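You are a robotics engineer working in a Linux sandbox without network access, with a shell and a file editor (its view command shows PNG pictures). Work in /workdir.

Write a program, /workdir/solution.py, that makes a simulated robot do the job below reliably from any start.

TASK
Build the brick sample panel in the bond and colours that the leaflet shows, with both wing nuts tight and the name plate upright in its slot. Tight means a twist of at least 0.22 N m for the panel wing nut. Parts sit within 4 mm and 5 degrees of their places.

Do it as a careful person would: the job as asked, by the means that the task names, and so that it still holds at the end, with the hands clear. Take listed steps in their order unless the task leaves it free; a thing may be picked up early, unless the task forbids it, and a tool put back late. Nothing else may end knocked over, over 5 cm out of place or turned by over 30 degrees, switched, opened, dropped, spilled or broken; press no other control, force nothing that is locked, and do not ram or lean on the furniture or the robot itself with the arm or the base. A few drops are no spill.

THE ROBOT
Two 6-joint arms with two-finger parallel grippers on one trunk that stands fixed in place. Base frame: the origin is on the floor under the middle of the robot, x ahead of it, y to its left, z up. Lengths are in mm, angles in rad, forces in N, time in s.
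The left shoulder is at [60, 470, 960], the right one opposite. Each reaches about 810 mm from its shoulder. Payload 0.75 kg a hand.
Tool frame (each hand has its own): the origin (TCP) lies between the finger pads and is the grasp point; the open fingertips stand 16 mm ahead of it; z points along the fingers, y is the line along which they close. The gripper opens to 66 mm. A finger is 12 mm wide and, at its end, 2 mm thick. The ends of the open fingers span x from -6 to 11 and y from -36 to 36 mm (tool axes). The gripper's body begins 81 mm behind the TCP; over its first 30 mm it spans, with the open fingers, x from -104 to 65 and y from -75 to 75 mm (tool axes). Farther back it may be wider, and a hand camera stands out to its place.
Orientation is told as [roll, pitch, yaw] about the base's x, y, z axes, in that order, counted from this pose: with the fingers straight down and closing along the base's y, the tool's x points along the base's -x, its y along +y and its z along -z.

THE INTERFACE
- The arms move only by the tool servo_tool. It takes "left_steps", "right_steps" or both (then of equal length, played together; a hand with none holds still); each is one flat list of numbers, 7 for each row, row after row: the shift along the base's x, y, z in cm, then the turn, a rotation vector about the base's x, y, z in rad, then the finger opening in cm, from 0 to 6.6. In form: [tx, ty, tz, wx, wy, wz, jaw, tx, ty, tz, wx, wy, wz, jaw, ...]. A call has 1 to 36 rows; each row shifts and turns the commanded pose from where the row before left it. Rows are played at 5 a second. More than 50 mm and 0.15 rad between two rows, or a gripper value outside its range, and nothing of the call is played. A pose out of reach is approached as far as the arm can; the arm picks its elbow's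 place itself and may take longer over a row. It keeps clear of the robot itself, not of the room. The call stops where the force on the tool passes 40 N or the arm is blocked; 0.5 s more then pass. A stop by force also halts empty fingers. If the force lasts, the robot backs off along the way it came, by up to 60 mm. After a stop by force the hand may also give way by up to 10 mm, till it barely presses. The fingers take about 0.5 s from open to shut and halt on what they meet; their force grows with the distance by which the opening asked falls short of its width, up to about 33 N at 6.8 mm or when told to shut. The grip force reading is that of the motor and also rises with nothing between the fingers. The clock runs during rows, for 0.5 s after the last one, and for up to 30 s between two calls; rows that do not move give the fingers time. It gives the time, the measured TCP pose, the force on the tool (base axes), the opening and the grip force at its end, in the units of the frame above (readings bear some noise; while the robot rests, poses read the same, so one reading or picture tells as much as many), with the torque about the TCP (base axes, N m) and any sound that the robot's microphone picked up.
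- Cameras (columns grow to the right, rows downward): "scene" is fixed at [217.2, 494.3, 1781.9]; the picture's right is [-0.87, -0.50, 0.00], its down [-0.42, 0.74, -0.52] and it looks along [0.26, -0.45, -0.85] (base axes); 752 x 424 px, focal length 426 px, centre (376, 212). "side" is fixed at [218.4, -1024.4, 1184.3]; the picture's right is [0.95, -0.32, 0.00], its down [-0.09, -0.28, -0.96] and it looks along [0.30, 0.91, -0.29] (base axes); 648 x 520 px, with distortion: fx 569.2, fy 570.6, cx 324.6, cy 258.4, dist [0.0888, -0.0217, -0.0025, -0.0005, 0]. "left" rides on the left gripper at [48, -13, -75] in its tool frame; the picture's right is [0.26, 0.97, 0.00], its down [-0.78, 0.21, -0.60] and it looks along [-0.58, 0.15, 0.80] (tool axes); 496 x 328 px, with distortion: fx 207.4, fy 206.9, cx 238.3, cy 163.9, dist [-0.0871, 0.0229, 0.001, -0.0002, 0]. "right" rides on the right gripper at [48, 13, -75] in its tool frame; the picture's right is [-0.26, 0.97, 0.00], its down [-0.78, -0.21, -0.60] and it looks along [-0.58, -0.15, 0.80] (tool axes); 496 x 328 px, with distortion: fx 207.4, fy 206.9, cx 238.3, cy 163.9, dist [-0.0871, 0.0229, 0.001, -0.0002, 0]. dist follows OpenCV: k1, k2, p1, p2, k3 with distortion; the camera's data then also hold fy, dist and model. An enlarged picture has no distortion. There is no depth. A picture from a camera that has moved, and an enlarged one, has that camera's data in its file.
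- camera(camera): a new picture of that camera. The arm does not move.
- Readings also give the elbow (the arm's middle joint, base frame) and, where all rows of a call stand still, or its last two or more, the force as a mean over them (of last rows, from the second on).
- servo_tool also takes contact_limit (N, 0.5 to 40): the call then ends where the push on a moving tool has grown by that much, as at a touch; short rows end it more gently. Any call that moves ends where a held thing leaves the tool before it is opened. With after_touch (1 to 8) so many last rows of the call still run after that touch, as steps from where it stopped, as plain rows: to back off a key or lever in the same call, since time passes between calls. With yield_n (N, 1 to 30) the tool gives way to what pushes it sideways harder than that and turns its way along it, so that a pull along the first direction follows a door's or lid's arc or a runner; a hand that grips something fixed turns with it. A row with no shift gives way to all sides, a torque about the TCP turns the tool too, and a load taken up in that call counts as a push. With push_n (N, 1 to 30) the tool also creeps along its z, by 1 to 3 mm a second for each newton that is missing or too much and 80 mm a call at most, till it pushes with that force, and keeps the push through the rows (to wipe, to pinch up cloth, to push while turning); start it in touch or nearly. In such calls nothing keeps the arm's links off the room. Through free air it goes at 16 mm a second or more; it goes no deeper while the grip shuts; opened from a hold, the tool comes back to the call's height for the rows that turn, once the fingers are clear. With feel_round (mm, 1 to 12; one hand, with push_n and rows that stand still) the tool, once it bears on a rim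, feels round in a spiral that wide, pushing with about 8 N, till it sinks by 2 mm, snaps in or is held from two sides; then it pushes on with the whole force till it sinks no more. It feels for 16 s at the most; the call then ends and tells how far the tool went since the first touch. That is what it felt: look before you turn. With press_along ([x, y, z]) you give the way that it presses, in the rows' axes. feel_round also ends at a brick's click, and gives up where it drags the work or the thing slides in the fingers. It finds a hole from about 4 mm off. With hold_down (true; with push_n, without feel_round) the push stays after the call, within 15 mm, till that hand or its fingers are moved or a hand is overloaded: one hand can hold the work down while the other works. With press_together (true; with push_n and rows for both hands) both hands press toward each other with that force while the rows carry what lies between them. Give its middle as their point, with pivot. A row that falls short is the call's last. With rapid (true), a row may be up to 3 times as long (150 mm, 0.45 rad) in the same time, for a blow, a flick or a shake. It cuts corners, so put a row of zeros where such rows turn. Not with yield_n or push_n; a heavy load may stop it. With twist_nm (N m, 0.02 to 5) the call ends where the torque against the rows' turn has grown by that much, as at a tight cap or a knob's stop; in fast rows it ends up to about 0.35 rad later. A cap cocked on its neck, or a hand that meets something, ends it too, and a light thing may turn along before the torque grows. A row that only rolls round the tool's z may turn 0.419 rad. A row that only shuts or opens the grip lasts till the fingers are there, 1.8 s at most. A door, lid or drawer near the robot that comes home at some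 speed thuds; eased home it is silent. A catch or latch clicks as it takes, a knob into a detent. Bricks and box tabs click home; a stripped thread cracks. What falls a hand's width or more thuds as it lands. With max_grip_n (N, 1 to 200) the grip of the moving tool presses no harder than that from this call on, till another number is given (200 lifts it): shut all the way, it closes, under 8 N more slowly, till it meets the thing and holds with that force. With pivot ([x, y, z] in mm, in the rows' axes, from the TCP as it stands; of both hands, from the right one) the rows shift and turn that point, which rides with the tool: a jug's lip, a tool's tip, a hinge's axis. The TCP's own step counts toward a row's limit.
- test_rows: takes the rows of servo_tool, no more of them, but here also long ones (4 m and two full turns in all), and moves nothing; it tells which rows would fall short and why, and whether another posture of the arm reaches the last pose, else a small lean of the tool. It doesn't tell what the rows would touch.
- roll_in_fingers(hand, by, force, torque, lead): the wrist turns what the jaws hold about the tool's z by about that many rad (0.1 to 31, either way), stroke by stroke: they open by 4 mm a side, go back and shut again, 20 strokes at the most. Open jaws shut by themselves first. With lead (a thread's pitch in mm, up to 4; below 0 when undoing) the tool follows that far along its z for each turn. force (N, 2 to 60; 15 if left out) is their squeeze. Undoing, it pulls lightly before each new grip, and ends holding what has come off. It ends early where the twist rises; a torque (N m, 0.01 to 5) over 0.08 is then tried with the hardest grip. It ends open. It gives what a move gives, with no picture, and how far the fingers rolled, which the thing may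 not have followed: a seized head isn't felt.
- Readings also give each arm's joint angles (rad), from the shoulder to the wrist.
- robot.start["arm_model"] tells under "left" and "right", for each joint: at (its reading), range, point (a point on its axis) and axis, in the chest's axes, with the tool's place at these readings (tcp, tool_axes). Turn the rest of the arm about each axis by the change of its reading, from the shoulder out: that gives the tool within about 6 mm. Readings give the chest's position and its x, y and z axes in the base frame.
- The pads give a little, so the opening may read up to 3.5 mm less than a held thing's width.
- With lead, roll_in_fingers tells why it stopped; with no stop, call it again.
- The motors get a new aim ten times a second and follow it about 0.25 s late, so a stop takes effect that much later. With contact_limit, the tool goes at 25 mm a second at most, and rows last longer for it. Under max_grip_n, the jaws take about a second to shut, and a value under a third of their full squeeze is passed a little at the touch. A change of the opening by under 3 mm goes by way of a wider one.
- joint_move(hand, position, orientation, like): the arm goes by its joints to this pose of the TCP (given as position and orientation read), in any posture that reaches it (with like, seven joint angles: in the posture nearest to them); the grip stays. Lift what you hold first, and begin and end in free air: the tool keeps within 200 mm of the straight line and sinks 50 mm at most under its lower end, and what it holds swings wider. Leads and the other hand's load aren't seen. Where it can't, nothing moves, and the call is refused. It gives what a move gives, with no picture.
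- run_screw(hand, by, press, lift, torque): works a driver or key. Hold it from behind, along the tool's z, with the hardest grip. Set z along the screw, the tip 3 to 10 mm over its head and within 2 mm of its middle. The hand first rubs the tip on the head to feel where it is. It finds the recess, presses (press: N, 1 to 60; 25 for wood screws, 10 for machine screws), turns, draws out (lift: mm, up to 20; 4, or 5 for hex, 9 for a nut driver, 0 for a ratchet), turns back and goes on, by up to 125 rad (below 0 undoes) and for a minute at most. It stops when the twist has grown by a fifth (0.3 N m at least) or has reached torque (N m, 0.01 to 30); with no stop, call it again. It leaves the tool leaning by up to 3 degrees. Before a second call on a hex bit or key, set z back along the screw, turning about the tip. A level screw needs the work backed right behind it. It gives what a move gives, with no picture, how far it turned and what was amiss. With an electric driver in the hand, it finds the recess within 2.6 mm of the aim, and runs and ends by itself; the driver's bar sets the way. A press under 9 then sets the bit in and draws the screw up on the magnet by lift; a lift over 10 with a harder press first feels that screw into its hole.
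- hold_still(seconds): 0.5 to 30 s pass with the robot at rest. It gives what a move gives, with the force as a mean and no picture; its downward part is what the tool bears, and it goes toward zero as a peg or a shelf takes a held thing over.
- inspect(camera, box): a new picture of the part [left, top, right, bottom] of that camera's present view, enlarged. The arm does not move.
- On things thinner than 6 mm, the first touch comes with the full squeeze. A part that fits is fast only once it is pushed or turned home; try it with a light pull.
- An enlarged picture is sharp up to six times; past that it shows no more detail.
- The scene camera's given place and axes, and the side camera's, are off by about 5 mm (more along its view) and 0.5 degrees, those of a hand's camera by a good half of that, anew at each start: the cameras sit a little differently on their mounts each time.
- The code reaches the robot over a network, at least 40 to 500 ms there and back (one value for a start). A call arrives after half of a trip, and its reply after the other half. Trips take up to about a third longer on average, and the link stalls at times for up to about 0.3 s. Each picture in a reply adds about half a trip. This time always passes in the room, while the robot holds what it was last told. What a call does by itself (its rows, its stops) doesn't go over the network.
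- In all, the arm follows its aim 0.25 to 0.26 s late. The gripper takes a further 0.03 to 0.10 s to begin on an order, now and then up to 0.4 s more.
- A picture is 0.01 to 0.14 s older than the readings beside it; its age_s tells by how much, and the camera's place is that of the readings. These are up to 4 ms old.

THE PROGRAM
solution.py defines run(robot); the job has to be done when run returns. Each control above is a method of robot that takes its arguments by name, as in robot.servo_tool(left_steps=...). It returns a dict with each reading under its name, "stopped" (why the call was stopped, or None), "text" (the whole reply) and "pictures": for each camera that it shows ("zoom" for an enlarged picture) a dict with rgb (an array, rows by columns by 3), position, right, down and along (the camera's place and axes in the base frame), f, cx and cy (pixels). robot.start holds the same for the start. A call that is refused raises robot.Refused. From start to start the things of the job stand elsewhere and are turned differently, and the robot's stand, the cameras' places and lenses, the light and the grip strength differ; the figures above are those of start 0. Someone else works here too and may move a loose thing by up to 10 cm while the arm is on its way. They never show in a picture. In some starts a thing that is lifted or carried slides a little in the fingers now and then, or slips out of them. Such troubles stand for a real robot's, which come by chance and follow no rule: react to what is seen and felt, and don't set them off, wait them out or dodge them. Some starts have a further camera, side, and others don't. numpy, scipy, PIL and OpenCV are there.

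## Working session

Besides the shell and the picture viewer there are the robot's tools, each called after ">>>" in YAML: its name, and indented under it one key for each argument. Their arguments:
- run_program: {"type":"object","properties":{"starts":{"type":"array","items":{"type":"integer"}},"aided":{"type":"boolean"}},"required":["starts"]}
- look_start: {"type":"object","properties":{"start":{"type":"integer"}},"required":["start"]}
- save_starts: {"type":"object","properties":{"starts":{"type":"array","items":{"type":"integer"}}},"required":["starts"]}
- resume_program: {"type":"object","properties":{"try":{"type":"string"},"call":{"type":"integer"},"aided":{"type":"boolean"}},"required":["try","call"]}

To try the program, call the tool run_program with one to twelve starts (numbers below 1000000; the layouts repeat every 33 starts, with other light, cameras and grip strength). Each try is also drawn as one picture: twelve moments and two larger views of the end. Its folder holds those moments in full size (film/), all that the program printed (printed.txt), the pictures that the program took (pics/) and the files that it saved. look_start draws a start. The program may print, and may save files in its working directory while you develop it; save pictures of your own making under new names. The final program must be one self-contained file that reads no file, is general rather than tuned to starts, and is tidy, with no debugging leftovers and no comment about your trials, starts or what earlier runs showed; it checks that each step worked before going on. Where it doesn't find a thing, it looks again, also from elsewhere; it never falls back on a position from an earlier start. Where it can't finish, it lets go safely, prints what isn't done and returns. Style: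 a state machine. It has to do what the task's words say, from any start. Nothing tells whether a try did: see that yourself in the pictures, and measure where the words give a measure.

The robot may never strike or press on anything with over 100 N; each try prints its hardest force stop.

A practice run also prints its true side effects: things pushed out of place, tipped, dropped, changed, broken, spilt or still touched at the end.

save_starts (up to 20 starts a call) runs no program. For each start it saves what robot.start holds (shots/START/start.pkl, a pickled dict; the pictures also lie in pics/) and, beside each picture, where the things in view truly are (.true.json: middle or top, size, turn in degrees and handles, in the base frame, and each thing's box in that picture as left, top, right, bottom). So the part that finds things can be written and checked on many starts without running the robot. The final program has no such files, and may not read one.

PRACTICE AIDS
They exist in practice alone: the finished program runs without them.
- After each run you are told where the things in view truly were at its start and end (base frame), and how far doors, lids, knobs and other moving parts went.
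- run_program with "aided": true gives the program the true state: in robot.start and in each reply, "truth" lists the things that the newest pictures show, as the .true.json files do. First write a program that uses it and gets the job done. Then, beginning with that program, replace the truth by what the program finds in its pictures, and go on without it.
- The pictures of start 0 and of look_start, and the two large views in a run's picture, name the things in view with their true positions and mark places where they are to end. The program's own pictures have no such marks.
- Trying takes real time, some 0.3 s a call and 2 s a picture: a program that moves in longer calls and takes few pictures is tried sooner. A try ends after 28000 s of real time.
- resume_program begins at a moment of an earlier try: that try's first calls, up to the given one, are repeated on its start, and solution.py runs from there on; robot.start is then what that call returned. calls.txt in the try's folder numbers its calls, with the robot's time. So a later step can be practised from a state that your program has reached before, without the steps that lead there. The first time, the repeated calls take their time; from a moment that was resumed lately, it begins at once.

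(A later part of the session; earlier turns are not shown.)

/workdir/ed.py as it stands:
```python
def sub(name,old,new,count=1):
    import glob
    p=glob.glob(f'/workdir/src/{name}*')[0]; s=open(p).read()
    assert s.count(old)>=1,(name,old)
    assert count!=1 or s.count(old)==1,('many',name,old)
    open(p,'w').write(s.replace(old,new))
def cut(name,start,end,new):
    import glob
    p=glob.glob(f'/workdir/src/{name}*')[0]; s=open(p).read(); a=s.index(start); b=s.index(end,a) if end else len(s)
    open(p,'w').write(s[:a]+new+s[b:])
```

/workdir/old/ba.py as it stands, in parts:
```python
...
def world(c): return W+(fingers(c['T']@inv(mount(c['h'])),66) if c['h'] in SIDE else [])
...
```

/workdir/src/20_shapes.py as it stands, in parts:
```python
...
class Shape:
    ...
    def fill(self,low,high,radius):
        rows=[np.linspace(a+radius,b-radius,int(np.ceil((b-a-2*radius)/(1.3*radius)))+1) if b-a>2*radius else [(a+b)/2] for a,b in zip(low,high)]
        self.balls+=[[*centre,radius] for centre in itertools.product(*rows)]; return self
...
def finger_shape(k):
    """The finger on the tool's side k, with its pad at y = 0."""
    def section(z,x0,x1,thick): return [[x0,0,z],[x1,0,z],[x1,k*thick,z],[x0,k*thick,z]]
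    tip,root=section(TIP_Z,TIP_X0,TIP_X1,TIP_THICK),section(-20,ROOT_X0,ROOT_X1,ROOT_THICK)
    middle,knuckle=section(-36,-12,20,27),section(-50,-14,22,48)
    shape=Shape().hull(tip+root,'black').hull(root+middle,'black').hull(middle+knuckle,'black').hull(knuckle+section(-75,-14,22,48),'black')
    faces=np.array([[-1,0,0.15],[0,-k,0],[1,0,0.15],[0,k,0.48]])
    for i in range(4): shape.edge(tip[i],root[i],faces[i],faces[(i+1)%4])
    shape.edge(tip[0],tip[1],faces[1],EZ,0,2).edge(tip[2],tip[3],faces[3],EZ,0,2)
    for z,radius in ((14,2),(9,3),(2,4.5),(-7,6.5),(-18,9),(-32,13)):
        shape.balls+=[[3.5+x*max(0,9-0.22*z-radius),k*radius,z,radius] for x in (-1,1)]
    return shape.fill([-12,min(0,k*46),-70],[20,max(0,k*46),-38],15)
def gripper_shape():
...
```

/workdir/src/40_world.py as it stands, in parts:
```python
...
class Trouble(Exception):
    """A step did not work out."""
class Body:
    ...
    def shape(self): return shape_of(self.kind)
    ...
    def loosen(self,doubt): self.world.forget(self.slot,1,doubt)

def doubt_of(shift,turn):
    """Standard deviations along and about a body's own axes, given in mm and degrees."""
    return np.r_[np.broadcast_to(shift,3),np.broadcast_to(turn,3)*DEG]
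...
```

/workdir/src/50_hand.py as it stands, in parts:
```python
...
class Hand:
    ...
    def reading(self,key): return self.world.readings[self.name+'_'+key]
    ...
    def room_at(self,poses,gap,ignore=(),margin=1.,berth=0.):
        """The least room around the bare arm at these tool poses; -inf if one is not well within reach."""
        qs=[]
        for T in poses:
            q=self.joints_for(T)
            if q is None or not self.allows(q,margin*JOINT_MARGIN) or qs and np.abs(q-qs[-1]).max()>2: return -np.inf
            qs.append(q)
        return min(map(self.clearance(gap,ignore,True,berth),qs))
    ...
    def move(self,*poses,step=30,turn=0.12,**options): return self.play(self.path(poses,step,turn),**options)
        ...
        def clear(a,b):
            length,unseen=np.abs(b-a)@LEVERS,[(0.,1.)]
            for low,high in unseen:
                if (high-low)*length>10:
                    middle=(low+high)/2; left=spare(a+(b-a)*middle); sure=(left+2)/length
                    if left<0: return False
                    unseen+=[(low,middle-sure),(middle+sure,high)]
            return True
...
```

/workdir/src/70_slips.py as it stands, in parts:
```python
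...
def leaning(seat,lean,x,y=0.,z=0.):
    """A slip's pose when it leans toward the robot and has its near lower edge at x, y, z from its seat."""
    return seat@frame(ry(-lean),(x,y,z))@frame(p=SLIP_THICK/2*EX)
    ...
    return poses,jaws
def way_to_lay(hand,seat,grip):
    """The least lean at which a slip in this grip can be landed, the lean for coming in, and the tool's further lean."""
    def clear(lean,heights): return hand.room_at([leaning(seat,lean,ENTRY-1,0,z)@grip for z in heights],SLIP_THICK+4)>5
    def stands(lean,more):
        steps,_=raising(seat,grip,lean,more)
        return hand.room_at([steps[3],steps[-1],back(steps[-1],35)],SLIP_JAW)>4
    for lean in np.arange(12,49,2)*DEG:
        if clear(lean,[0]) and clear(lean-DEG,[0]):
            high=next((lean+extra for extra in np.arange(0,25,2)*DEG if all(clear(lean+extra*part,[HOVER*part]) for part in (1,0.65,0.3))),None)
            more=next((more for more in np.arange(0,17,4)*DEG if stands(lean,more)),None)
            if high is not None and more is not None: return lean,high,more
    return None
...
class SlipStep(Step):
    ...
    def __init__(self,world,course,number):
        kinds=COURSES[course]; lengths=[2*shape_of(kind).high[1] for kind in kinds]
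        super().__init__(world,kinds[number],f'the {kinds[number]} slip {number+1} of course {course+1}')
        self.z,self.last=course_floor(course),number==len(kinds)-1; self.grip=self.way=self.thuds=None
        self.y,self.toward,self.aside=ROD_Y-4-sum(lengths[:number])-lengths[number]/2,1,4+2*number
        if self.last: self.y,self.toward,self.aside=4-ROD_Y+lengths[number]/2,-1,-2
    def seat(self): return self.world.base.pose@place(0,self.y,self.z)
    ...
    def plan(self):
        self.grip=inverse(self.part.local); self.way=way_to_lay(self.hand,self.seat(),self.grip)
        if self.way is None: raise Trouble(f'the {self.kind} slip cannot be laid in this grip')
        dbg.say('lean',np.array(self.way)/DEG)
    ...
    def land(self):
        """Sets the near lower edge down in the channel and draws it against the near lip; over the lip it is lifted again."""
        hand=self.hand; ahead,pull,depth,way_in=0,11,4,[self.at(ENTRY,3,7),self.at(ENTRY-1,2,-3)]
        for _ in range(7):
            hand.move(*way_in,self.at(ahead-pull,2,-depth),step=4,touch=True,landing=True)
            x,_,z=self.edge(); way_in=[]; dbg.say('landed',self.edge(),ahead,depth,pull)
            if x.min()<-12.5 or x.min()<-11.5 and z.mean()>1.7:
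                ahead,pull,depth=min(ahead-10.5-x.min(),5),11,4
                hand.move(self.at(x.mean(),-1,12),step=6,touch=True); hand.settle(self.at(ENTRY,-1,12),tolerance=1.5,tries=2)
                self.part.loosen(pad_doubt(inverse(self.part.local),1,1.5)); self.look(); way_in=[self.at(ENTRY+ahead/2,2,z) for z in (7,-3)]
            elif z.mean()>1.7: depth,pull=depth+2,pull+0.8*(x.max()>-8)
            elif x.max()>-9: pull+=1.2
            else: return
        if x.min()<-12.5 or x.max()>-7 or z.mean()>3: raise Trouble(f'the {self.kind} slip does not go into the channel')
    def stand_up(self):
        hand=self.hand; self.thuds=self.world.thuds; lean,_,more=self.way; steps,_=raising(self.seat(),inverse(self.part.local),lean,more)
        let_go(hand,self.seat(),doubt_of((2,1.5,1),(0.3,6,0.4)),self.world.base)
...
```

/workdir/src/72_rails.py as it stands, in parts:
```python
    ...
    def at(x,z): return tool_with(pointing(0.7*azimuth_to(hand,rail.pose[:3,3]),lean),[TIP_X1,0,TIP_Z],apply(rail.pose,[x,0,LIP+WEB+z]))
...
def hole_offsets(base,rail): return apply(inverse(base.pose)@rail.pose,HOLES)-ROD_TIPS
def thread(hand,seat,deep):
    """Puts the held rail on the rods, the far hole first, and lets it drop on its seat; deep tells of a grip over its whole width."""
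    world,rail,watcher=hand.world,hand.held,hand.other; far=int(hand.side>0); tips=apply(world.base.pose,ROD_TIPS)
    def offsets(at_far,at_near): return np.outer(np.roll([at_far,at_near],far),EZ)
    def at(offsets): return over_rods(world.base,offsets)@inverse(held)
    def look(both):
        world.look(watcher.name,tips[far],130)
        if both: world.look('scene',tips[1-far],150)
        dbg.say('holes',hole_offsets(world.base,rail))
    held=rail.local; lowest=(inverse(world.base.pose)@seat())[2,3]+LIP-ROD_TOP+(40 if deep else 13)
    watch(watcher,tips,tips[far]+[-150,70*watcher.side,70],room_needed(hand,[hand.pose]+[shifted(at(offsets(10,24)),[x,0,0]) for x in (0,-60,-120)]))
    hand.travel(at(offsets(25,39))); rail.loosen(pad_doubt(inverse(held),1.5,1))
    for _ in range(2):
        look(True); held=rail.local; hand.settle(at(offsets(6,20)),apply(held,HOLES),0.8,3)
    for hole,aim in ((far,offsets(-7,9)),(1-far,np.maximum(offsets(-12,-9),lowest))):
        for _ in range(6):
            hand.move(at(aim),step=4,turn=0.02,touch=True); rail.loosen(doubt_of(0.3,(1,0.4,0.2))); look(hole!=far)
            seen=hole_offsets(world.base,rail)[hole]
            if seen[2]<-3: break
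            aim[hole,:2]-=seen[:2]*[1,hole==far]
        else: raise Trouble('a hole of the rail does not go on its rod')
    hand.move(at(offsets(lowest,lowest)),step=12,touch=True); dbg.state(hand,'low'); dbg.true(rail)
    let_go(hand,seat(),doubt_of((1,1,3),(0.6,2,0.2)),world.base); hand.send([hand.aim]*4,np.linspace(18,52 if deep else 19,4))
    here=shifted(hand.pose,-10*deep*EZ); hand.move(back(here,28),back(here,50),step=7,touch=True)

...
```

View /workdir/v/b.png

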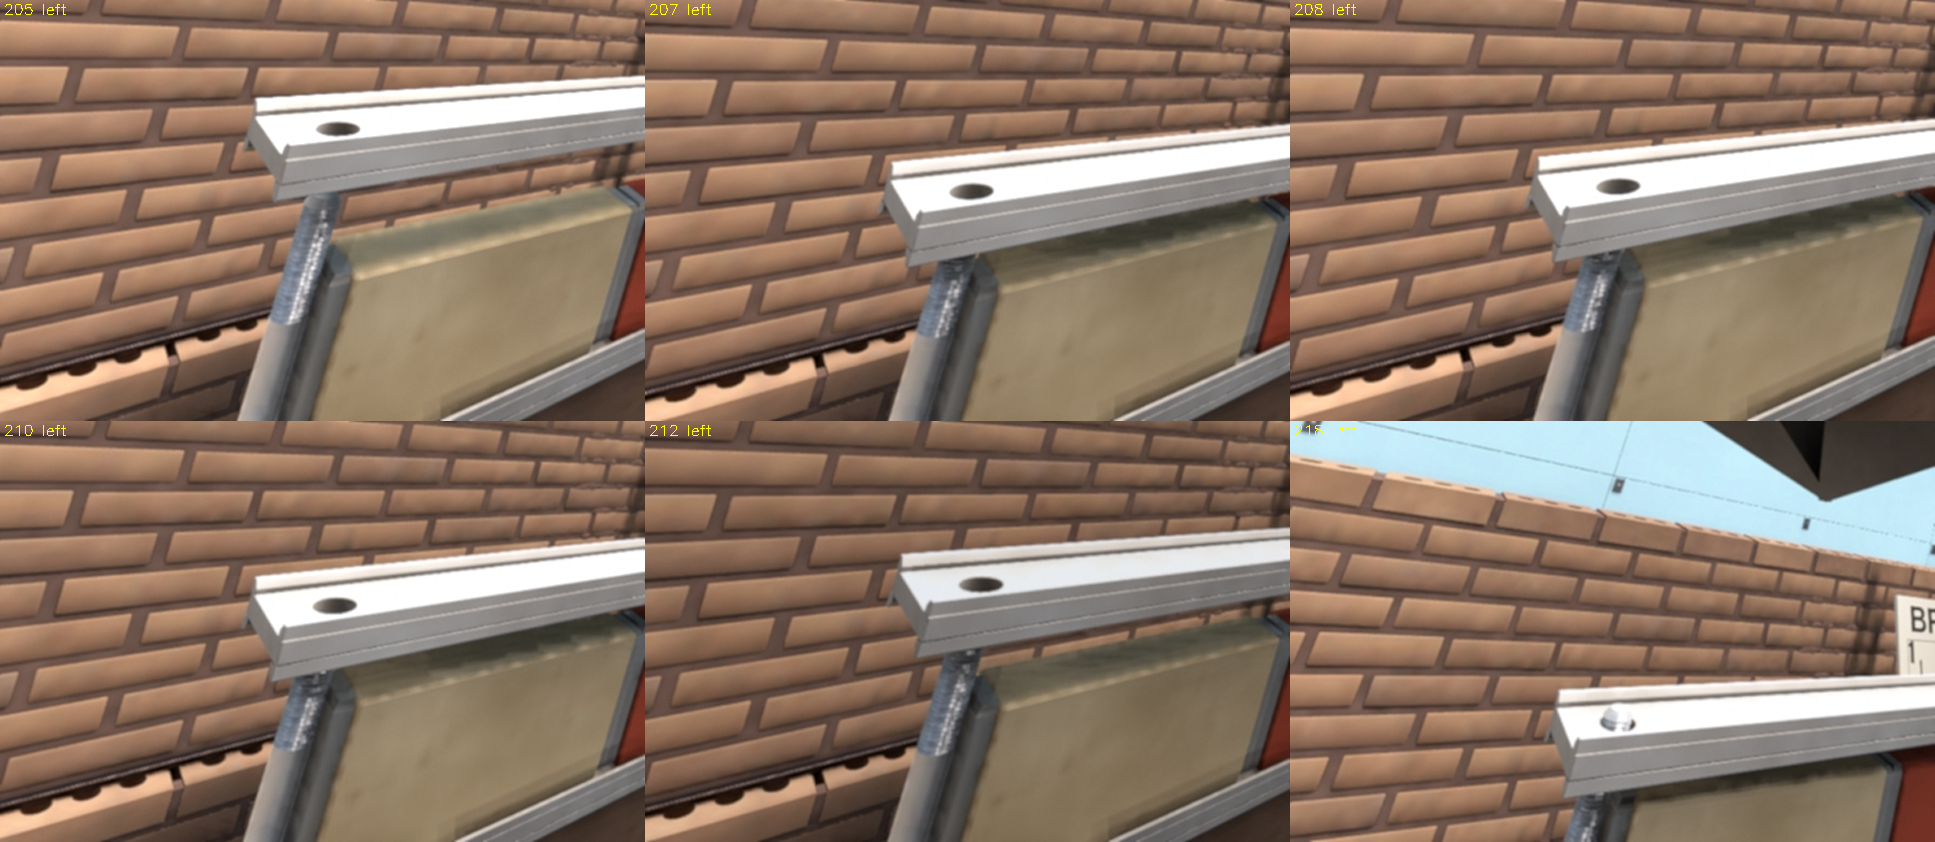

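```bash
cd /workdir; sed -n 780,992p runs/051_start21/log.txt | grep -v ' look ' | sed -E 's/ q \[[^]]*\]//' | cut -c1-170
```

```text
#709 1162s STATE fetch the right wing nut
#709 1162s pick nut right [616.7 -462.8 739.9] z [0.5 0.0 -0.9] skew 0.0
#711 1169s located nut [5.8]
#711 1169s confirm 0.58 yellow
#711 1169s seen nut est [614.6 -464.1 750.8] yaw 4.1 tilt 0.0
#719 1180s miss [-0.5 0.1 -1.7]
#720 1181s shut right [613.9 -464.8 764.8] F [-4.9 0.5 1.3] M [0.01 -0.08 -0.01] gap 38.7 22.1
#721 1183s STATE fit the right wing nut
#721 1183s swing 20.0
#725 1191s nut [1.1 2.2 19.2] 0.49 0.66
#729 1195s nut [-0.8 -0.1 4.0] 0.02 0.58
#734 1201s nut [0.1 -0.5 -6.5] 1.04 0.55
#735 1205s turned right [623.5 -215.1 1040.0] F [-10.7 -5.4 -0.3] M [0.12 -0.02 0.05] gap 38.7 22.7
#739 1208s nut [0.1 0.2 -7.0] 0.2 0.53
#744 1222s located nut [4.5]
#744 1222s height 6.6 lag 1.14 0.45
#744 1222s  nut est [625.2 -213.8 1024.1] yaw 5.4 tilt 0.0
#746 1226s start -18.95 -18.96 False [0.9 -0.4 0.9] [-2.0 11.0 13.0]
#747 1229s end at -45 None right [627.9 -214.6 1039.5] F [1.3 -1.7 -0.7] M [0.06 0.04 0.14] gap 35.5 21.5
#748 1232s start 44.93 45.03 True [0.8 -1.3 -1.1] [4.0 2.0 -9.0]
#749 1238s end at -45 None right [626.5 -213.9 1035.9] F [-6.9 -5.0 0.0] M [0.08 0.18 0.18] gap 3.2 13.5
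#750 1242s start 44.71 44.93 False [-0.3 1.2 -0.7] [0.0 1.0 -13.0]
#751 1247s end at -45 None right [627.7 -214.8 1037.2] F [-4.9 -3.1 -0.1] M [-0.11 0.05 0.18] gap 35.7 21.5
#752 1250s start 44.94 44.75 True [1.3 -0.2 -0.4] [0.0 4.0 -9.0]
#753 1257s end at -45 None right [627.9 -214.9 1037.1] F [-2.9 -2.4 -0.3] M [0.05 -0.04 0.19] gap 3.0 13.0
#754 1261s start 44.98 44.56 False [-0.4 -0.3 0.8] [-1.0 2.0 -15.0]
#755 1266s end at -45 None right [627.7 -214.6 1036.8] F [-1.4 -2.0 1.2] M [-0.15 -0.01 0.17] gap 35.7 22.2
#756 1270s start 45.34 44.8 True [-0.1 1.3 0.3] [-1.0 3.0 -12.0]
#757 1276s end at -45 None right [627.8 -214.4 1034.8] F [-4.5 -3.2 0.0] M [0.01 0.00 0.16] gap 3.3 13.6
#758 1280s start 44.88 44.82 False [0.7 -0.3 -0.6] [-2.0 3.0 -11.0]
#759 1284s end at -45 None right [627.5 -215.0 1035.0] F [-3.0 -2.9 -0.2] M [-0.07 -0.01 0.17] gap 35.7 21.5
#760 1288s start 45.07 44.65 True [-1.0 0.7 -0.2] [-3.0 0.0 -11.0]
#761 1295s end at -45 None right [627.5 -214.7 1035.4] F [-1.7 -2.0 0.1] M [0.03 -0.01 0.15] gap 3.4 13.9
#763 1299s located nut [3.9]
#763 1299s height 4.28 lag -0.05 0.39
#763 1299s  nut est [625.2 -213.8 1021.8] yaw 69.1 tilt 0.0
#763 1299s start 45.44 44.75 False [-0.1 -0.5 0.2] [-4.0 4.0 -13.0]
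#764 1304s end at -45 None right [627.2 -215.5 1034.8] F [-2.9 -4.0 0.7] M [-0.05 -0.09 0.18] gap 36.1 22.4
#765 1308s start 44.89 44.85 True [-0.9 -0.5 -0.4] [-3.0 2.0 -7.0]
#766 1314s end at -45 None right [627.2 -214.8 1035.7] F [-5.7 -4.3 0.8] M [0.01 0.01 0.15] gap 3.3 13.4
#767 1318s start 45.08 44.9 False [0.0 -0.1 -0.4] [-3.0 -1.0 -12.0]
#768 1322s end at -45 None right [627.2 -215.2 1035.6] F [-2.9 -2.9 1.6] M [-0.17 0.03 0.16] gap 36.1 21.8
#769 1326s start 44.97 44.72 True [-0.7 1.7 1.0] [-1.0 1.0 -9.0]
#770 1332s end at -45 None right [627.7 -215.3 1036.6] F [-3.1 -2.1 0.5] M [0.00 -0.08 0.17] gap 2.9 13.6
#771 1336s start 44.84 44.76 False [0.6 -1.4 -1.3] [0.0 2.0 -9.0]
#772 1340s end at -45 None right [627.1 -214.9 1033.4] F [-3.0 -2.8 0.4] M [-0.09 -0.06 0.16] gap 36.2 21.9
#773 1344s start 44.94 45.16 True [0.3 -0.3 1.3] [-2.0 2.0 -10.0]
#774 1350s end at -45 None right [627.3 -215.5 1035.1] F [-3.0 -3.2 1.1] M [-0.03 -0.06 0.15] gap 3.0 13.5
#775 1354s start 44.8 44.86 False [-0.2 -1.6 -0.4] [-3.0 1.0 -8.0]
#776 1359s end at -45 None right [627.4 -215.3 1033.9] F [-1.2 -3.0 0.1] M [-0.19 0.07 0.15] gap 36.0 21.6
#777 1363s start 45.16 44.9 True [-0.5 1.0 0.1] [-1.0 -1.0 -6.0]
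#778 1369s end at -45 None right [627.7 -214.7 1033.6] F [-3.1 -3.2 0.8] M [0.02 -0.06 0.15] gap 3.3 13.7
#780 1373s located nut [4.4]
#780 1373s height 1.61 lag 0.26 0.44
#780 1373s  nut est [625.2 -213.8 1019.1] yaw 69.7 tilt 0.0
#780 1373s start 45.14 45.32 False [-0.0 -0.8 2.1] [-2.0 5.0 -13.0]
#781 1378s end at -45 None right [628.1 -216.3 1034.7] F [-2.8 -2.5 2.4] M [-0.13 0.03 0.17] gap 35.9 21.6
#782 1382s start 45.16 44.62 True [0.5 1.4 -0.0] [4.0 5.0 -6.0]
#783 1388s end at -45 None right [629.2 -217.4 1032.8] F [1.8 -1.4 1.0] M [0.03 -0.08 0.14] gap 3.4 14.1
#784 1392s start 44.89 44.83 False [0.6 -2.1 -0.3] [-2.0 2.0 -6.0]
#785 1397s end at -45 None right [627.5 -215.7 1033.4] F [-4.2 -3.8 1.1] M [-0.02 0.10 0.18] gap 35.9 22.2
#786 1401s start 44.96 44.8 True [0.8 0.1 0.7] [-2.0 0.0 -9.0]
#787 1406s end at -45 None right [628.5 -217.0 1031.3] F [-0.8 -3.3 0.6] M [0.01 -0.06 0.15] gap 3.2 13.7
#788 1410s start 45.07 44.7 False [-0.5 -0.9 0.1] [2.0 1.0 -11.0]
#789 1415s end at -45 None right [627.3 -216.1 1032.4] F [-10.7 -6.4 1.2] M [-0.03 0.00 0.15] gap 36.1 21.7
#790 1419s start 44.8 44.67 True [-0.3 -0.4 -0.3] [1.0 2.0 -8.0]
#791 1425s end at -45 None right [628.0 -215.5 1032.2] F [-3.4 -4.4 -0.1] M [0.00 -0.05 0.17] gap 3.2 13.9
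#792 1429s start 45.04 44.96 False [0.1 0.1 0.5] [0.0 4.0 -17.0]
#793 1433s end at -45 None right [627.9 -216.5 1033.5] F [0.5 -2.3 1.1] M [-0.08 -0.03 0.17] gap 35.6 22.5
#794 1437s start 44.83 45.16 True [0.5 0.8 -0.8] [0.0 1.0 -14.0]
#795 1443s end at -45 None right [629.2 -217.2 1031.3] F [-0.4 -2.6 0.7] M [0.06 0.04 0.16] gap 3.4 13.5
#797 1447s located nut [4.4]
#797 1447s height -0.56 lag 0.09 0.44
#797 1447s  nut est [625.2 -213.8 1016.9] yaw 69.4 tilt 0.0
#797 1447s start 45.08 45.02 False [0.0 -0.1 0.6] [-1.0 3.0 -10.0]
#798 1454s end at -45 None right [629.2 -217.3 1034.1] F [-3.1 -3.0 1.0] M [-0.14 0.08 0.20] gap 35.8 22.0
#799 1458s start 45.02 45.06 True [-0.4 -1.3 -0.4] [-2.0 2.0 -9.0]
#800 1464s TEXT ['stopped in row 13 (right hand): the torque grew by the amount asked; the commanded pose is now the measured one']
#802 1466s end at -26 stopped in row 13 (right hand): the torque grew by the amount asked; the commanded pose is now the measured one right [628.8 -214.2 1033.4] F [0.6 0
#804 1470s located nut [4.1]
#804 1470s height -0.32 lag 5.74 0.41
#804 1470s  nut est [625.2 -213.7 1017.0] yaw -86.2 tilt 0.0
#806 1477s tighten -21 -21 0.16 right [629.2 -215.0 1033.1] F [-6.6 -3.3 1.0] M [0.00 0.07 0.17] gap 3.3 13.2
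#807 1479s at -28 right [628.8 -214.4 1032.9] F [-0.2 -1.5 1.2] M [-0.01 0.07 0.36] gap 4.3 13.5
#808 1481s at -34 right [629.0 -214.5 1033.9] F [-1.4 -2.8 2.1] M [-0.03 0.16 0.50] gap 4.6 13.7
#810 1482s RELOCATED 1 [-0.7 1.1 -1.9 -1.6 -2.1 -1.9 -1.8 -2.6 -2.5 -2.6 -0.8 -0.7]
#810 1482s located nut [4.7]
#810 1482s height -0.28 lag 7.94 0.47
#810 1482s  nut est [625.5 -213.9 1017.0] yaw -92.1 tilt 0.0
#813 1491s STATE check the right wing nut
#813 1491s MARK  real 1703s
#813 1491s STATE choose the left wing nut
#813 1491s STATE fetch the left wing nut
#813 1491s pick nut left [656.3 428.8 739.8] z [0.5 0.0 -0.9] skew 0.0
#815 1494s located nut [5.6]
#815 1494s confirm 0.56 yellow
#815 1494s seen nut est [656.1 429.0 751.0] yaw -6.3 tilt 0.0
#822 1504s miss [0.8 0.3 0.7]
#823 1506s shut left [655.7 428.1 766.7] F [0.9 0.2 2.7] M [0.06 0.13 -0.03] gap 39.2 21.6
#824 1507s STATE fit the left wing nut
#824 1507s swing 15.0
#828 1515s nut [0.1 -2.2 23.5] 1.48 0.36
#833 1520s nut [-0.1 1.2 6.9] 0.99 0.37
#838 1526s nut [-0.4 0.7 -5.9] 1.04 0.45
#839 1529s turned left [620.6 204.2 1038.7] F [-8.3 2.5 -1.7] M [0.02 -0.15 0.04] gap 39.2 21.5
#843 1532s nut [-0.4 0.4 -6.6] 0.22 0.49
#848 1545s RELOCATED 11 [-0.6 -1.0 -0.1 -0.9 -1.8 -1.5 -1.7 -1.7 -1.7 -1.3 -1.3 1.0]
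#848 1545s located nut [2.8]
#848 1545s height 7.35 lag -9.21 0.28
#848 1545s  nut est [622.0 203.3 1024.3] yaw 130.5 tilt 0.0
#850 1550s start 44.63 65.85 True [-1.7 -2.2 1.5] [2.0 -3.0 -8.0]
#851 1556s end at -45 None left [622.9 200.1 1039.0] F [-5.1 0.1 0.2] M [-0.03 -0.01 0.15] gap 3.3 13.4
#852 1560s start 44.98 44.97 False [0.2 -0.3 -1.2] [0.0 0.0 -6.0]
#853 1564s end at -45 None left [623.1 199.7 1035.7] F [-8.7 2.2 -1.5] M [-0.10 0.08 0.08] gap 35.4 21.7
#854 1568s start 45.07 44.74 True [0.2 -0.2 1.6] [1.0 0.0 -3.0]
#855 1574s end at -45 None left [622.7 200.6 1038.6] F [-2.0 -0.7 0.2] M [-0.05 -0.07 0.18] gap 3.5 13.6
#856 1578s start 44.85 45.21 False [0.3 0.0 -0.0] [2.0 -3.0 -9.0]
#857 1582s end at -45 None left [622.9 201.0 1037.0] F [-3.7 -0.7 -0.3] M [-0.09 0.00 0.14] gap 35.8 21.9
#858 1586s start 45.49 44.89 True [-0.6 1.5 0.4] [2.0 3.0 -6.0]
#859 1592s end at -45 None left [623.1 201.7 1036.5] F [-4.1 0.9 1.2] M [0.00 0.01 0.17] gap 3.5 14.6
#860 1596s start 44.91 45.25 False [0.1 -1.7 0.4] [1.0 -5.0 -4.0]
#861 1600s end at -45 None left [622.9 201.0 1037.2] F [-5.2 0.1 -1.0] M [-0.10 0.00 0.13] gap 36.1 22.4
#862 1604s start 44.94 44.87 True [0.7 -0.8 1.4] [5.0 0.0 -3.0]
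#863 1610s end at -45 None left [623.0 201.5 1037.4] F [-4.0 -0.4 0.7] M [-0.01 0.03 0.18] gap 3.2 13.7
#864 1614s start 44.9 45.19 False [-0.3 -0.0 0.6] [5.0 1.0 -7.0]
#865 1619s end at -45 None left [622.7 201.0 1036.2] F [-4.4 -0.7 1.0] M [-0.05 0.02 0.13] gap 35.8 22.4
#867 1623s located nut [4.1]
#867 1623s height 4.23 lag -1.4 0.41
#867 1623s  nut est [622.1 203.4 1021.2] yaw 108.1 tilt 0.0
#867 1623s start 45.04 43.49 True [0.1 -0.7 -0.6] [0.0 2.0 -15.0]
#868 1630s end at -45 None left [622.4 199.6 1033.6] F [-5.3 1.3 1.1] M [0.14 0.06 0.14] gap 3.4 14.1
#869 1634s start 44.92 44.82 False [0.6 0.6 1.3] [0.0 1.0 -9.0]
#870 1638s end at -45 None left [622.5 200.0 1034.8] F [-1.4 -0.7 0.4] M [-0.02 -0.12 0.14] gap 36.0 22.0
#871 1642s start 44.78 45.08 True [0.1 -1.3 -0.6] [5.0 -2.0 -10.0]
#872 1648s end at -45 None left [622.8 200.7 1034.2] F [-2.9 0.1 -0.5] M [-0.02 -0.08 0.11] gap 3.3 13.4
#873 1652s start 44.94 44.9 False [-0.1 -0.1 0.0] [2.0 -1.0 -7.0]
#874 1656s end at -45 None left [622.2 200.0 1034.7] F [-3.9 -0.8 0.5] M [-0.01 -0.05 0.12] gap 36.1 21.8
#875 1660s start 44.94 45.03 True [-0.6 -0.3 0.6] [1.0 -1.0 -8.0]
#876 1666s end at -45 None left [622.8 200.8 1033.1] F [-4.9 -0.2 0.0] M [0.00 -0.03 0.14] gap 3.2 13.4
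#877 1670s start 45.2 44.98 False [0.9 -0.3 0.2] [1.0 -1.0 -9.0]
#878 1675s end at -45 None left [622.6 199.4 1033.7] F [-1.8 -1.4 -0.6] M [0.03 0.05 0.05] gap 35.6 22.2
#879 1679s start 45.19 44.68 True [1.8 1.5 2.0] [1.0 2.0 -12.0]
#880 1685s end at -45 None left [622.8 199.4 1035.0] F [-0.1 -2.0 1.5] M [0.07 -0.03 0.09] gap 3.2 13.4
#881 1689s start 44.69 44.73 False [-0.8 -0.7 0.7] [2.0 -3.0 -7.0]
#882 1693s end at -45 None left [622.6 201.2 1034.2] F [-7.7 1.9 0.6] M [0.01 -0.06 0.13] gap 35.9 22.3
#884 1697s located nut [4.3]
#884 1697s height 1.95 lag -0.09 0.43
#884 1697s  nut est [622.1 203.1 1018.9] yaw 109.2 tilt 0.1
#884 1697s start 45.15 44.55 True [0.2 0.6 0.4] [1.0 2.0 -12.0]
#885 1704s end at -45 None left [623.1 200.8 1032.4] F [-5.2 1.1 0.6] M [-0.02 0.00 0.14] gap 3.2 13.3
#886 1708s start 44.68 44.8 False [0.7 0.4 -0.1] [2.0 -2.0 -3.0]
#887 1713s end at -45 None left [622.7 200.7 1032.1] F [0.8 -1.5 -1.0] M [-0.05 -0.06 0.11] gap 35.7 21.3
#888 1716s start 44.84 44.74 True [-1.1 -0.9 -0.0] [2.0 2.0 -4.0]
#889 1722s end at -45 None left [622.6 201.2 1032.7] F [-1.5 -2.6 0.6] M [-0.05 -0.07 0.16] gap 3.4 13.5
#890 1726s start 45.2 44.99 False [-0.4 0.5 0.3] [2.0 1.0 -10.0]
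#891 1731s end at -45 None left [622.8 201.0 1031.9] F [-4.1 -1.1 0.0] M [-0.04 0.08 0.17] gap 36.0 21.3
#892 1735s start 45.0 44.9 True [-0.5 -1.1 0.5] [3.0 0.0 -9.0]
#893 1740s end at -45 None left [622.7 201.0 1031.6] F [-3.7 -0.5 0.7] M [-0.06 -0.02 0.14] gap 3.3 13.3
#894 1744s start 45.48 44.9 False [-0.3 1.1 0.5] [1.0 0.0 -10.0]
#895 1748s end at -45 None left [622.9 201.4 1031.1] F [-5.0 0.9 0.0] M [-0.06 -0.07 0.20] gap 35.9 22.2
#896 1752s start 44.66 45.09 True [-0.7 -0.4 -1.6] [0.0 0.0 -7.0]
#897 1761s end at -45 None left [623.5 200.6 1032.8] F [-5.3 0.6 -0.3] M [0.00 0.04 0.21] gap 3.9 14.2
#898 1765s start 44.98 44.7 False [0.3 -0.6 1.8] [-2.0 -1.0 -10.0]
#899 1771s end at -45 None left [622.4 197.0 1032.9] F [1.5 -3.1 0.7] M [0.06 -0.09 0.05] gap 31.1 21.4
#901 1774s RELOCATED 2 [-2.0 -1.4 4.0 -1.8 -2.4 -3.1 -2.3 -2.3 -2.0 -2.2 -3.0 -2.3]
#901 1774s located nut [4.9]
#901 1774s height -0.01 lag 30.19 0.49
#901 1774s  nut est [622.1 203.2 1016.9] yaw 139.4 tilt 0.0
#903 1780s tighten 75 55 0.14 left [623.0 205.4 1031.8] F [-4.4 1.6 0.9] M [0.02 -0.06 0.25] gap 3.6 22.6
#904 1781s at 48 left [623.5 206.0 1031.4] F [1.8 -3.8 -1.7] M [-0.04 0.06 0.34] gap 4.1 14.4
#905 1783s at 40 left [623.5 205.1 1032.3] F [1.9 -3.8 -1.2] M [-0.08 0.14 0.41] gap 4.1 14.4
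#906 1785s at 31 left [623.9 205.3 1032.0] F [1.3 -3.2 -3.1] M [0.00 0.02 0.52] gap 7.3 14.3
#908 1788s RELOCATED 1 [-1.2 4.0 -1.4 -2.5 -2.4 -2.3 -2.4 -1.8 -2.3 -2.3 -2.2 -2.1]
#908 1788s located nut [5.1]
#908 1788s height -0.16 lag 10.01 0.51
#908 1788s  nut est [622.1 203.2 1016.8] yaw 106.1 tilt 0.0
#911 1795s STATE check the left wing nut
#911 1795s MARK  real 2149s
#911 1795s STATE choose []
#911 1795s STATE finish []
```

```bash
cd /workdir; cat ed.py; cat t17.py; python3 - <<'E'
from ed import *
sub('20',"""    return shape.fill([-12,min(0,k*46),-70]""","""    shape.balls+=[[3.5+x*(7-0.2*z),2*k,z,2] for z in range(-4,-50,-9) for x in (-1,1)]
    return shape.fill([-12,min(0,k*46),-70]""")
sub('70','''def way_to_lay(hand,seat,grip):''','''def way_to_lay(hand,seat,grip,least=0.):''')
sub('70','''    def clear(lean,heights): return hand.room_at([leaning(seat,lean,ENTRY-1,0,z)@grip for z in heights],SLIP_THICK+4)>5''','''    def clear(lean,x,z): return hand.room_at([leaning(seat,lean,x,0,z)@grip],SLIP_THICK+4)>5''')
sub('70','''        if clear(lean,[0]) and clear(lean-DEG,[0]):''','''        if lean>=least and clear(lean-DEG,ENTRY-1,0) and clear(lean,ENTRY-1,0) and clear(lean,-12,-2):''')
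sub('70','''all(clear(lean+extra*part,[HOVER*part]) for part''','''all(clear(lean+extra*part,ENTRY-1,HOVER*part) for part''')
sub('70','''self.grip=self.way=self.thuds=None
''','''self.grip=self.way=self.thuds=None; self.least_lean=0.
''')
sub('70','''self.way=way_to_lay(self.hand,self.seat(),self.grip)
''','''self.way=way_to_lay(self.hand,self.seat(),self.grip,self.least_lean)
''')
sub('70','''            hand.move(*way_in,self.at(ahead-pull,2,-depth),step=4,touch=True,landing=True)
''','''            why=hand.move(*way_in,self.at(ahead-pull,2,-depth),step=4,touch=True,landing=True)
''')
sub('70','''            elif z.mean()>1.7: depth''','''            elif why or x.min()>-6.5 and hand.reading('force')[0]>20: break
            elif z.mean()>1.7: depth''')
sub('70','''        if x.min()<-12.5 or x.max()>-7 or z.mean()>3: raise Trouble(f'the {self.kind} slip does not go into the channel')''','''        if x.min()<-12.5 or x.max()>-7 or z.mean()>3:
            self.least_lean=min(self.way[0]+7*DEG,30*DEG); hand.move(self.at(x.mean(),-1,20),step=8,touch=True)
            raise Trouble(f'the {self.kind} slip does not go into the channel')''')
E
grep -n "way_to_lay\|least_lean" src/*.py | cut -c1-160
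```

```text
def sub(name,old,new,count=1):
    import glob
    p=glob.glob(f'/workdir/src/{name}*')[0]; s=open(p).read()
    assert s.count(old)>=1,(name,old)
    assert count!=1 or s.count(old)==1,('many',name,old)
    open(p,'w').write(s.replace(old,new))
def cut(name,start,end,new):
    import glob
    p=glob.glob(f'/workdir/src/{name}*')[0]; s=open(p).read(); a=s.index(start); b=s.index(end,a) if end else len(s)
    open(p,'w').write(s[:a]+new+s[b:])
from dev import *
import sys,io,contextlib
offline(True)
def spin(s):
    s.hand.play(s.arc(SWING)); s.hand.play(s.arc(-SWING)); s.part.put(s.seat(),doubt_of(0.2,0.2),s.world.base); return False
def tighten(s): s.hand.play(s.arc(-SWING)); return True
NutStep.spin,NutStep.tighten=spin,tighten
said=[]
dbg.to.say=lambda *a: said.append(a)
for n in map(int,sys.argv[1:]):
    t0=time.time(); dbg.to.t=0; dbg.to.looks=0; said.clear()
    r=Fake(n); r.Refused=KeyError; job=Job(r); w=job.world; populate(w,r.truth)
    if len(loose(w,['nut']))<2: w.add('nut',place(672,292,740,0.6) if n%2 else place(530,450,740,-0.6),lying(1,1))
    Job.survey=lambda j:j.choose; Job.start=lambda j:j.choose
    print('=====',n,dict(missing(w)),w.base.pose[:2,3]); job.run()
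    print(f'sim {dbg.to.t:.0f} looks {dbg.to.looks} cpu {time.time()-t0:.0f} picks',sum(a[0]=='pick' for a in said),[a[1] for a in said if a[0]=='pick' and (a[1]=='DRAW' or a[-1]>4)],flush=True)
src/70_slips.py:16:def way_to_lay(hand,seat,grip,least=0.):
src/70_slips.py:34:        way=way_to_lay(hand,seat,grip)
src/70_slips.py:44:        self.z,self.last=course_floor(course),number==len(kinds)-1; self.grip=self.way=self.thuds=None; self.least_lean=0.
src/70_slips.py:57:        self.grip=inverse(self.part.local); self.way=way_to_lay(self.hand,self.seat(),self.grip,self.least_lean)
src/70_slips.py:102:            self.least_lean=min(self.way[0]+7*DEG,30*DEG); hand.move(self.at(x.mean(),-1,20),step=8,touch=True)
src/74_plate.py:27:    def least_lean(self,grip):
src/74_plate.py:36:        hand_over(giver,spot,min(plate_grips(hand,(20,15,25,30),28,13),key=lambda grip:self.least_lean(grip)+(not fits(grip))))
src/74_plate.py:39:        hand=self.hand; self.lean=self.least_lean(inverse(self.part.local)); dbg.say('lean',self.lean/DEG)
```

```bash
cd /workdir; python3 - <<'E'
from ed import *
cut('72','''    for hole,aim in ((far,offsets(-7,9))''','''    hand.move(at(offsets(lowest,lowest))''','''    for hole,aim in ((far,offsets(-7,9)),(1-far,np.maximum(offsets(-12,-9),lowest))):
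        free=np.array([[1,1,0],[1,1,0]]) if hole==far else np.outer(np.arange(2)==hole,EX)
        for attempt in range(6):
            hand.move(at(aim),*(at(aim+free*shift) for shift in stirring(attempt)),step=4,turn=0.02,touch=True)
            rail.loosen(doubt_of(0.3,(1,0.4,0.2))); look(hole!=far); seen=hole_offsets(world.base,rail)[hole]
            if seen[2]<-3.5: break
            aim=aim-0.5*free*seen-(aim[:,2].mean()>max(lowest,-12))*offsets(2,4)
        else: raise Trouble('a hole of the rail does not go on its rod')
''')
sub('72','''def thread(hand,seat,deep):''','''def stirring(attempt):
    """Level shifts along a spiral out and back, wider at each attempt, that help a hole down the tip of its rod."""
    parts=np.linspace(0,1,19)[1:] if attempt else []
    return [(1.5+0.5*attempt)*np.sin(np.pi*part)*rz(6*np.pi*part+attempt)[0] for part in parts]
def thread(hand,seat,deep):''')
E
sed -n 36,66p src/72_rails.py; (OMP_NUM_THREADS=1 python3 t17.py 0 16 > o1.txt 2>&1 &  OMP_NUM_THREADS=1 python3 t17.py 3 7 > o2.txt 2>&1; wait); cat o1.txt o2.txt; nproc
```

```text
    return [(1.5+0.5*attempt)*np.sin(np.pi*part)*rz(6*np.pi*part+attempt)[0] for part in parts]
def thread(hand,seat,deep):
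    """Puts the held rail on the rods, the far hole first, and lets it drop on its seat; deep tells of a grip over its whole width."""
    world,rail,watcher=hand.world,hand.held,hand.other; far=int(hand.side>0); tips=apply(world.base.pose,ROD_TIPS)
    def offsets(at_far,at_near): return np.outer(np.roll([at_far,at_near],far),EZ)
    def at(offsets): return over_rods(world.base,offsets)@inverse(held)
    def look(both):
        world.look(watcher.name,tips[far],130)
        if both: world.look('scene',tips[1-far],150)
        dbg.say('holes',hole_offsets(world.base,rail))
    held=rail.local; lowest=(inverse(world.base.pose)@seat())[2,3]+LIP-ROD_TOP+(40 if deep else 13)
    watch(watcher,tips,tips[far]+[-150,70*watcher.side,70],room_needed(hand,[hand.pose]+[shifted(at(offsets(10,24)),[x,0,0]) for x in (0,-60,-120)]))
    hand.travel(at(offsets(25,39))); rail.loosen(pad_doubt(inverse(held),1.5,1))
    for _ in range(2):
        look(True); held=rail.local; hand.settle(at(offsets(6,20)),apply(held,HOLES),0.8,3)
    for hole,aim in ((far,offsets(-7,9)),(1-far,np.maximum(offsets(-12,-9),lowest))):
        free=np.array([[1,1,0],[1,1,0]]) if hole==far else np.outer(np.arange(2)==hole,EX)
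        for attempt in range(6):
            hand.move(at(aim),*(at(aim+free*shift) for shift in stirring(attempt)),step=4,turn=0.02,touch=True)
            rail.loosen(doubt_of(0.3,(1,0.4,0.2))); look(hole!=far); seen=hole_offsets(world.base,rail)[hole]
            if seen[2]<-3.5: break
            aim=aim-0.5*free*seen-(aim[:,2].mean()>max(lowest,-12))*offsets(2,4)
        else: raise Trouble('a hole of the rail does not go on its rod')
    hand.move(at(offsets(lowest,lowest)),step=12,touch=True); dbg.state(hand,'low'); dbg.true(rail)
    let_go(hand,seat(),doubt_of((1,1,3),(0.6,2,0.2)),world.base); hand.send([hand.aim]*4,np.linspace(18,52 if deep else 19,4))
    here=shifted(hand.pose,-10*deep*EZ); hand.move(back(here,28),back(here,50),step=7,touch=True)

class RailStep(Step):
    def __init__(self,world,course,slips):
        super().__init__(world,'rail',f'the rail on course {course+1}'); self.below=slips
        self.z,self.deep=course_floor(course)+SLIP_HEIGHT-LIP,course<len(COURSES)-1
===== 0 {} [670. -60.]
sim 632 looks 192 cpu 48 picks 21 ['half red', 'DRAW', 'plate']
===== 16 {} [620. -60.]
sim 647 looks 196 cpu 65 picks 22 ['half red', 'DRAW']
===== 3 {} [620. -10.]
sim 638 looks 196 cpu 43 picks 22 ['DRAW']
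===== 7 {} [620. -10.]
sim 644 looks 200 cpu 46 picks 22 []
2
```

```bash
cd /workdir; python3 --version; python3 -m pip list 2>/dev/null | head -50; grep -n '#' src/*.py | cut -c1-150
```

```text
Python 3.13.15
src/10_geometry.py:1:# Geometry and the arms' kinematics
src/20_shapes.py:1:# The job and solid models of its parts and of the gripper
src/30_vision.py:1:# Matching the models' edges to a picture
src/35_search.py:1:# Searching a picture for a thing that rests somewhere on the table
src/40_world.py:1:# What is known about the room
src/50_hand.py:1:# An arm with its gripper
src/60_moves.py:1:# Poses and looks that the skills share
src/62_survey.py:1:# Finding the things of the job, at the start and whenever one is not where it was
src/65_handling.py:1:# Picking things up, putting them down and passing them on. A grip is the tool's pose in the thing's frame.
src/68_step.py:1:# What all steps of the job have in common
src/70_slips.py:1:# Laying a slip. The panel is too far away to set one down upright: it lands leaning, with its near lower edge
src/70_slips.py:2:# against the near lip, and the near finger then stands it up.
src/72_rails.py:1:# Threading a rail. One hand lifts it from the table, the other takes it over from the front, with
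src/72_rails.py:2:# a level tool, sets one hole after the other on its rod and lets it down.
src/74_plate.py:1:# The name plate. The panel leaves no room for an upright hand, so the plate goes into the mouth of its slot
src/74_plate.py:2:# leaning and with one corner first; the near finger then stands it up, and it drops in.
src/76_nuts.py:1:# A wing nut. No wrist gets above the rods, so a level hand swings round the rod, a quarter turn at a time,
src/76_nuts.py:2:# with the wings in turn along its fingers and across them.
src/80_job.py:1:# The job as a state machine
```

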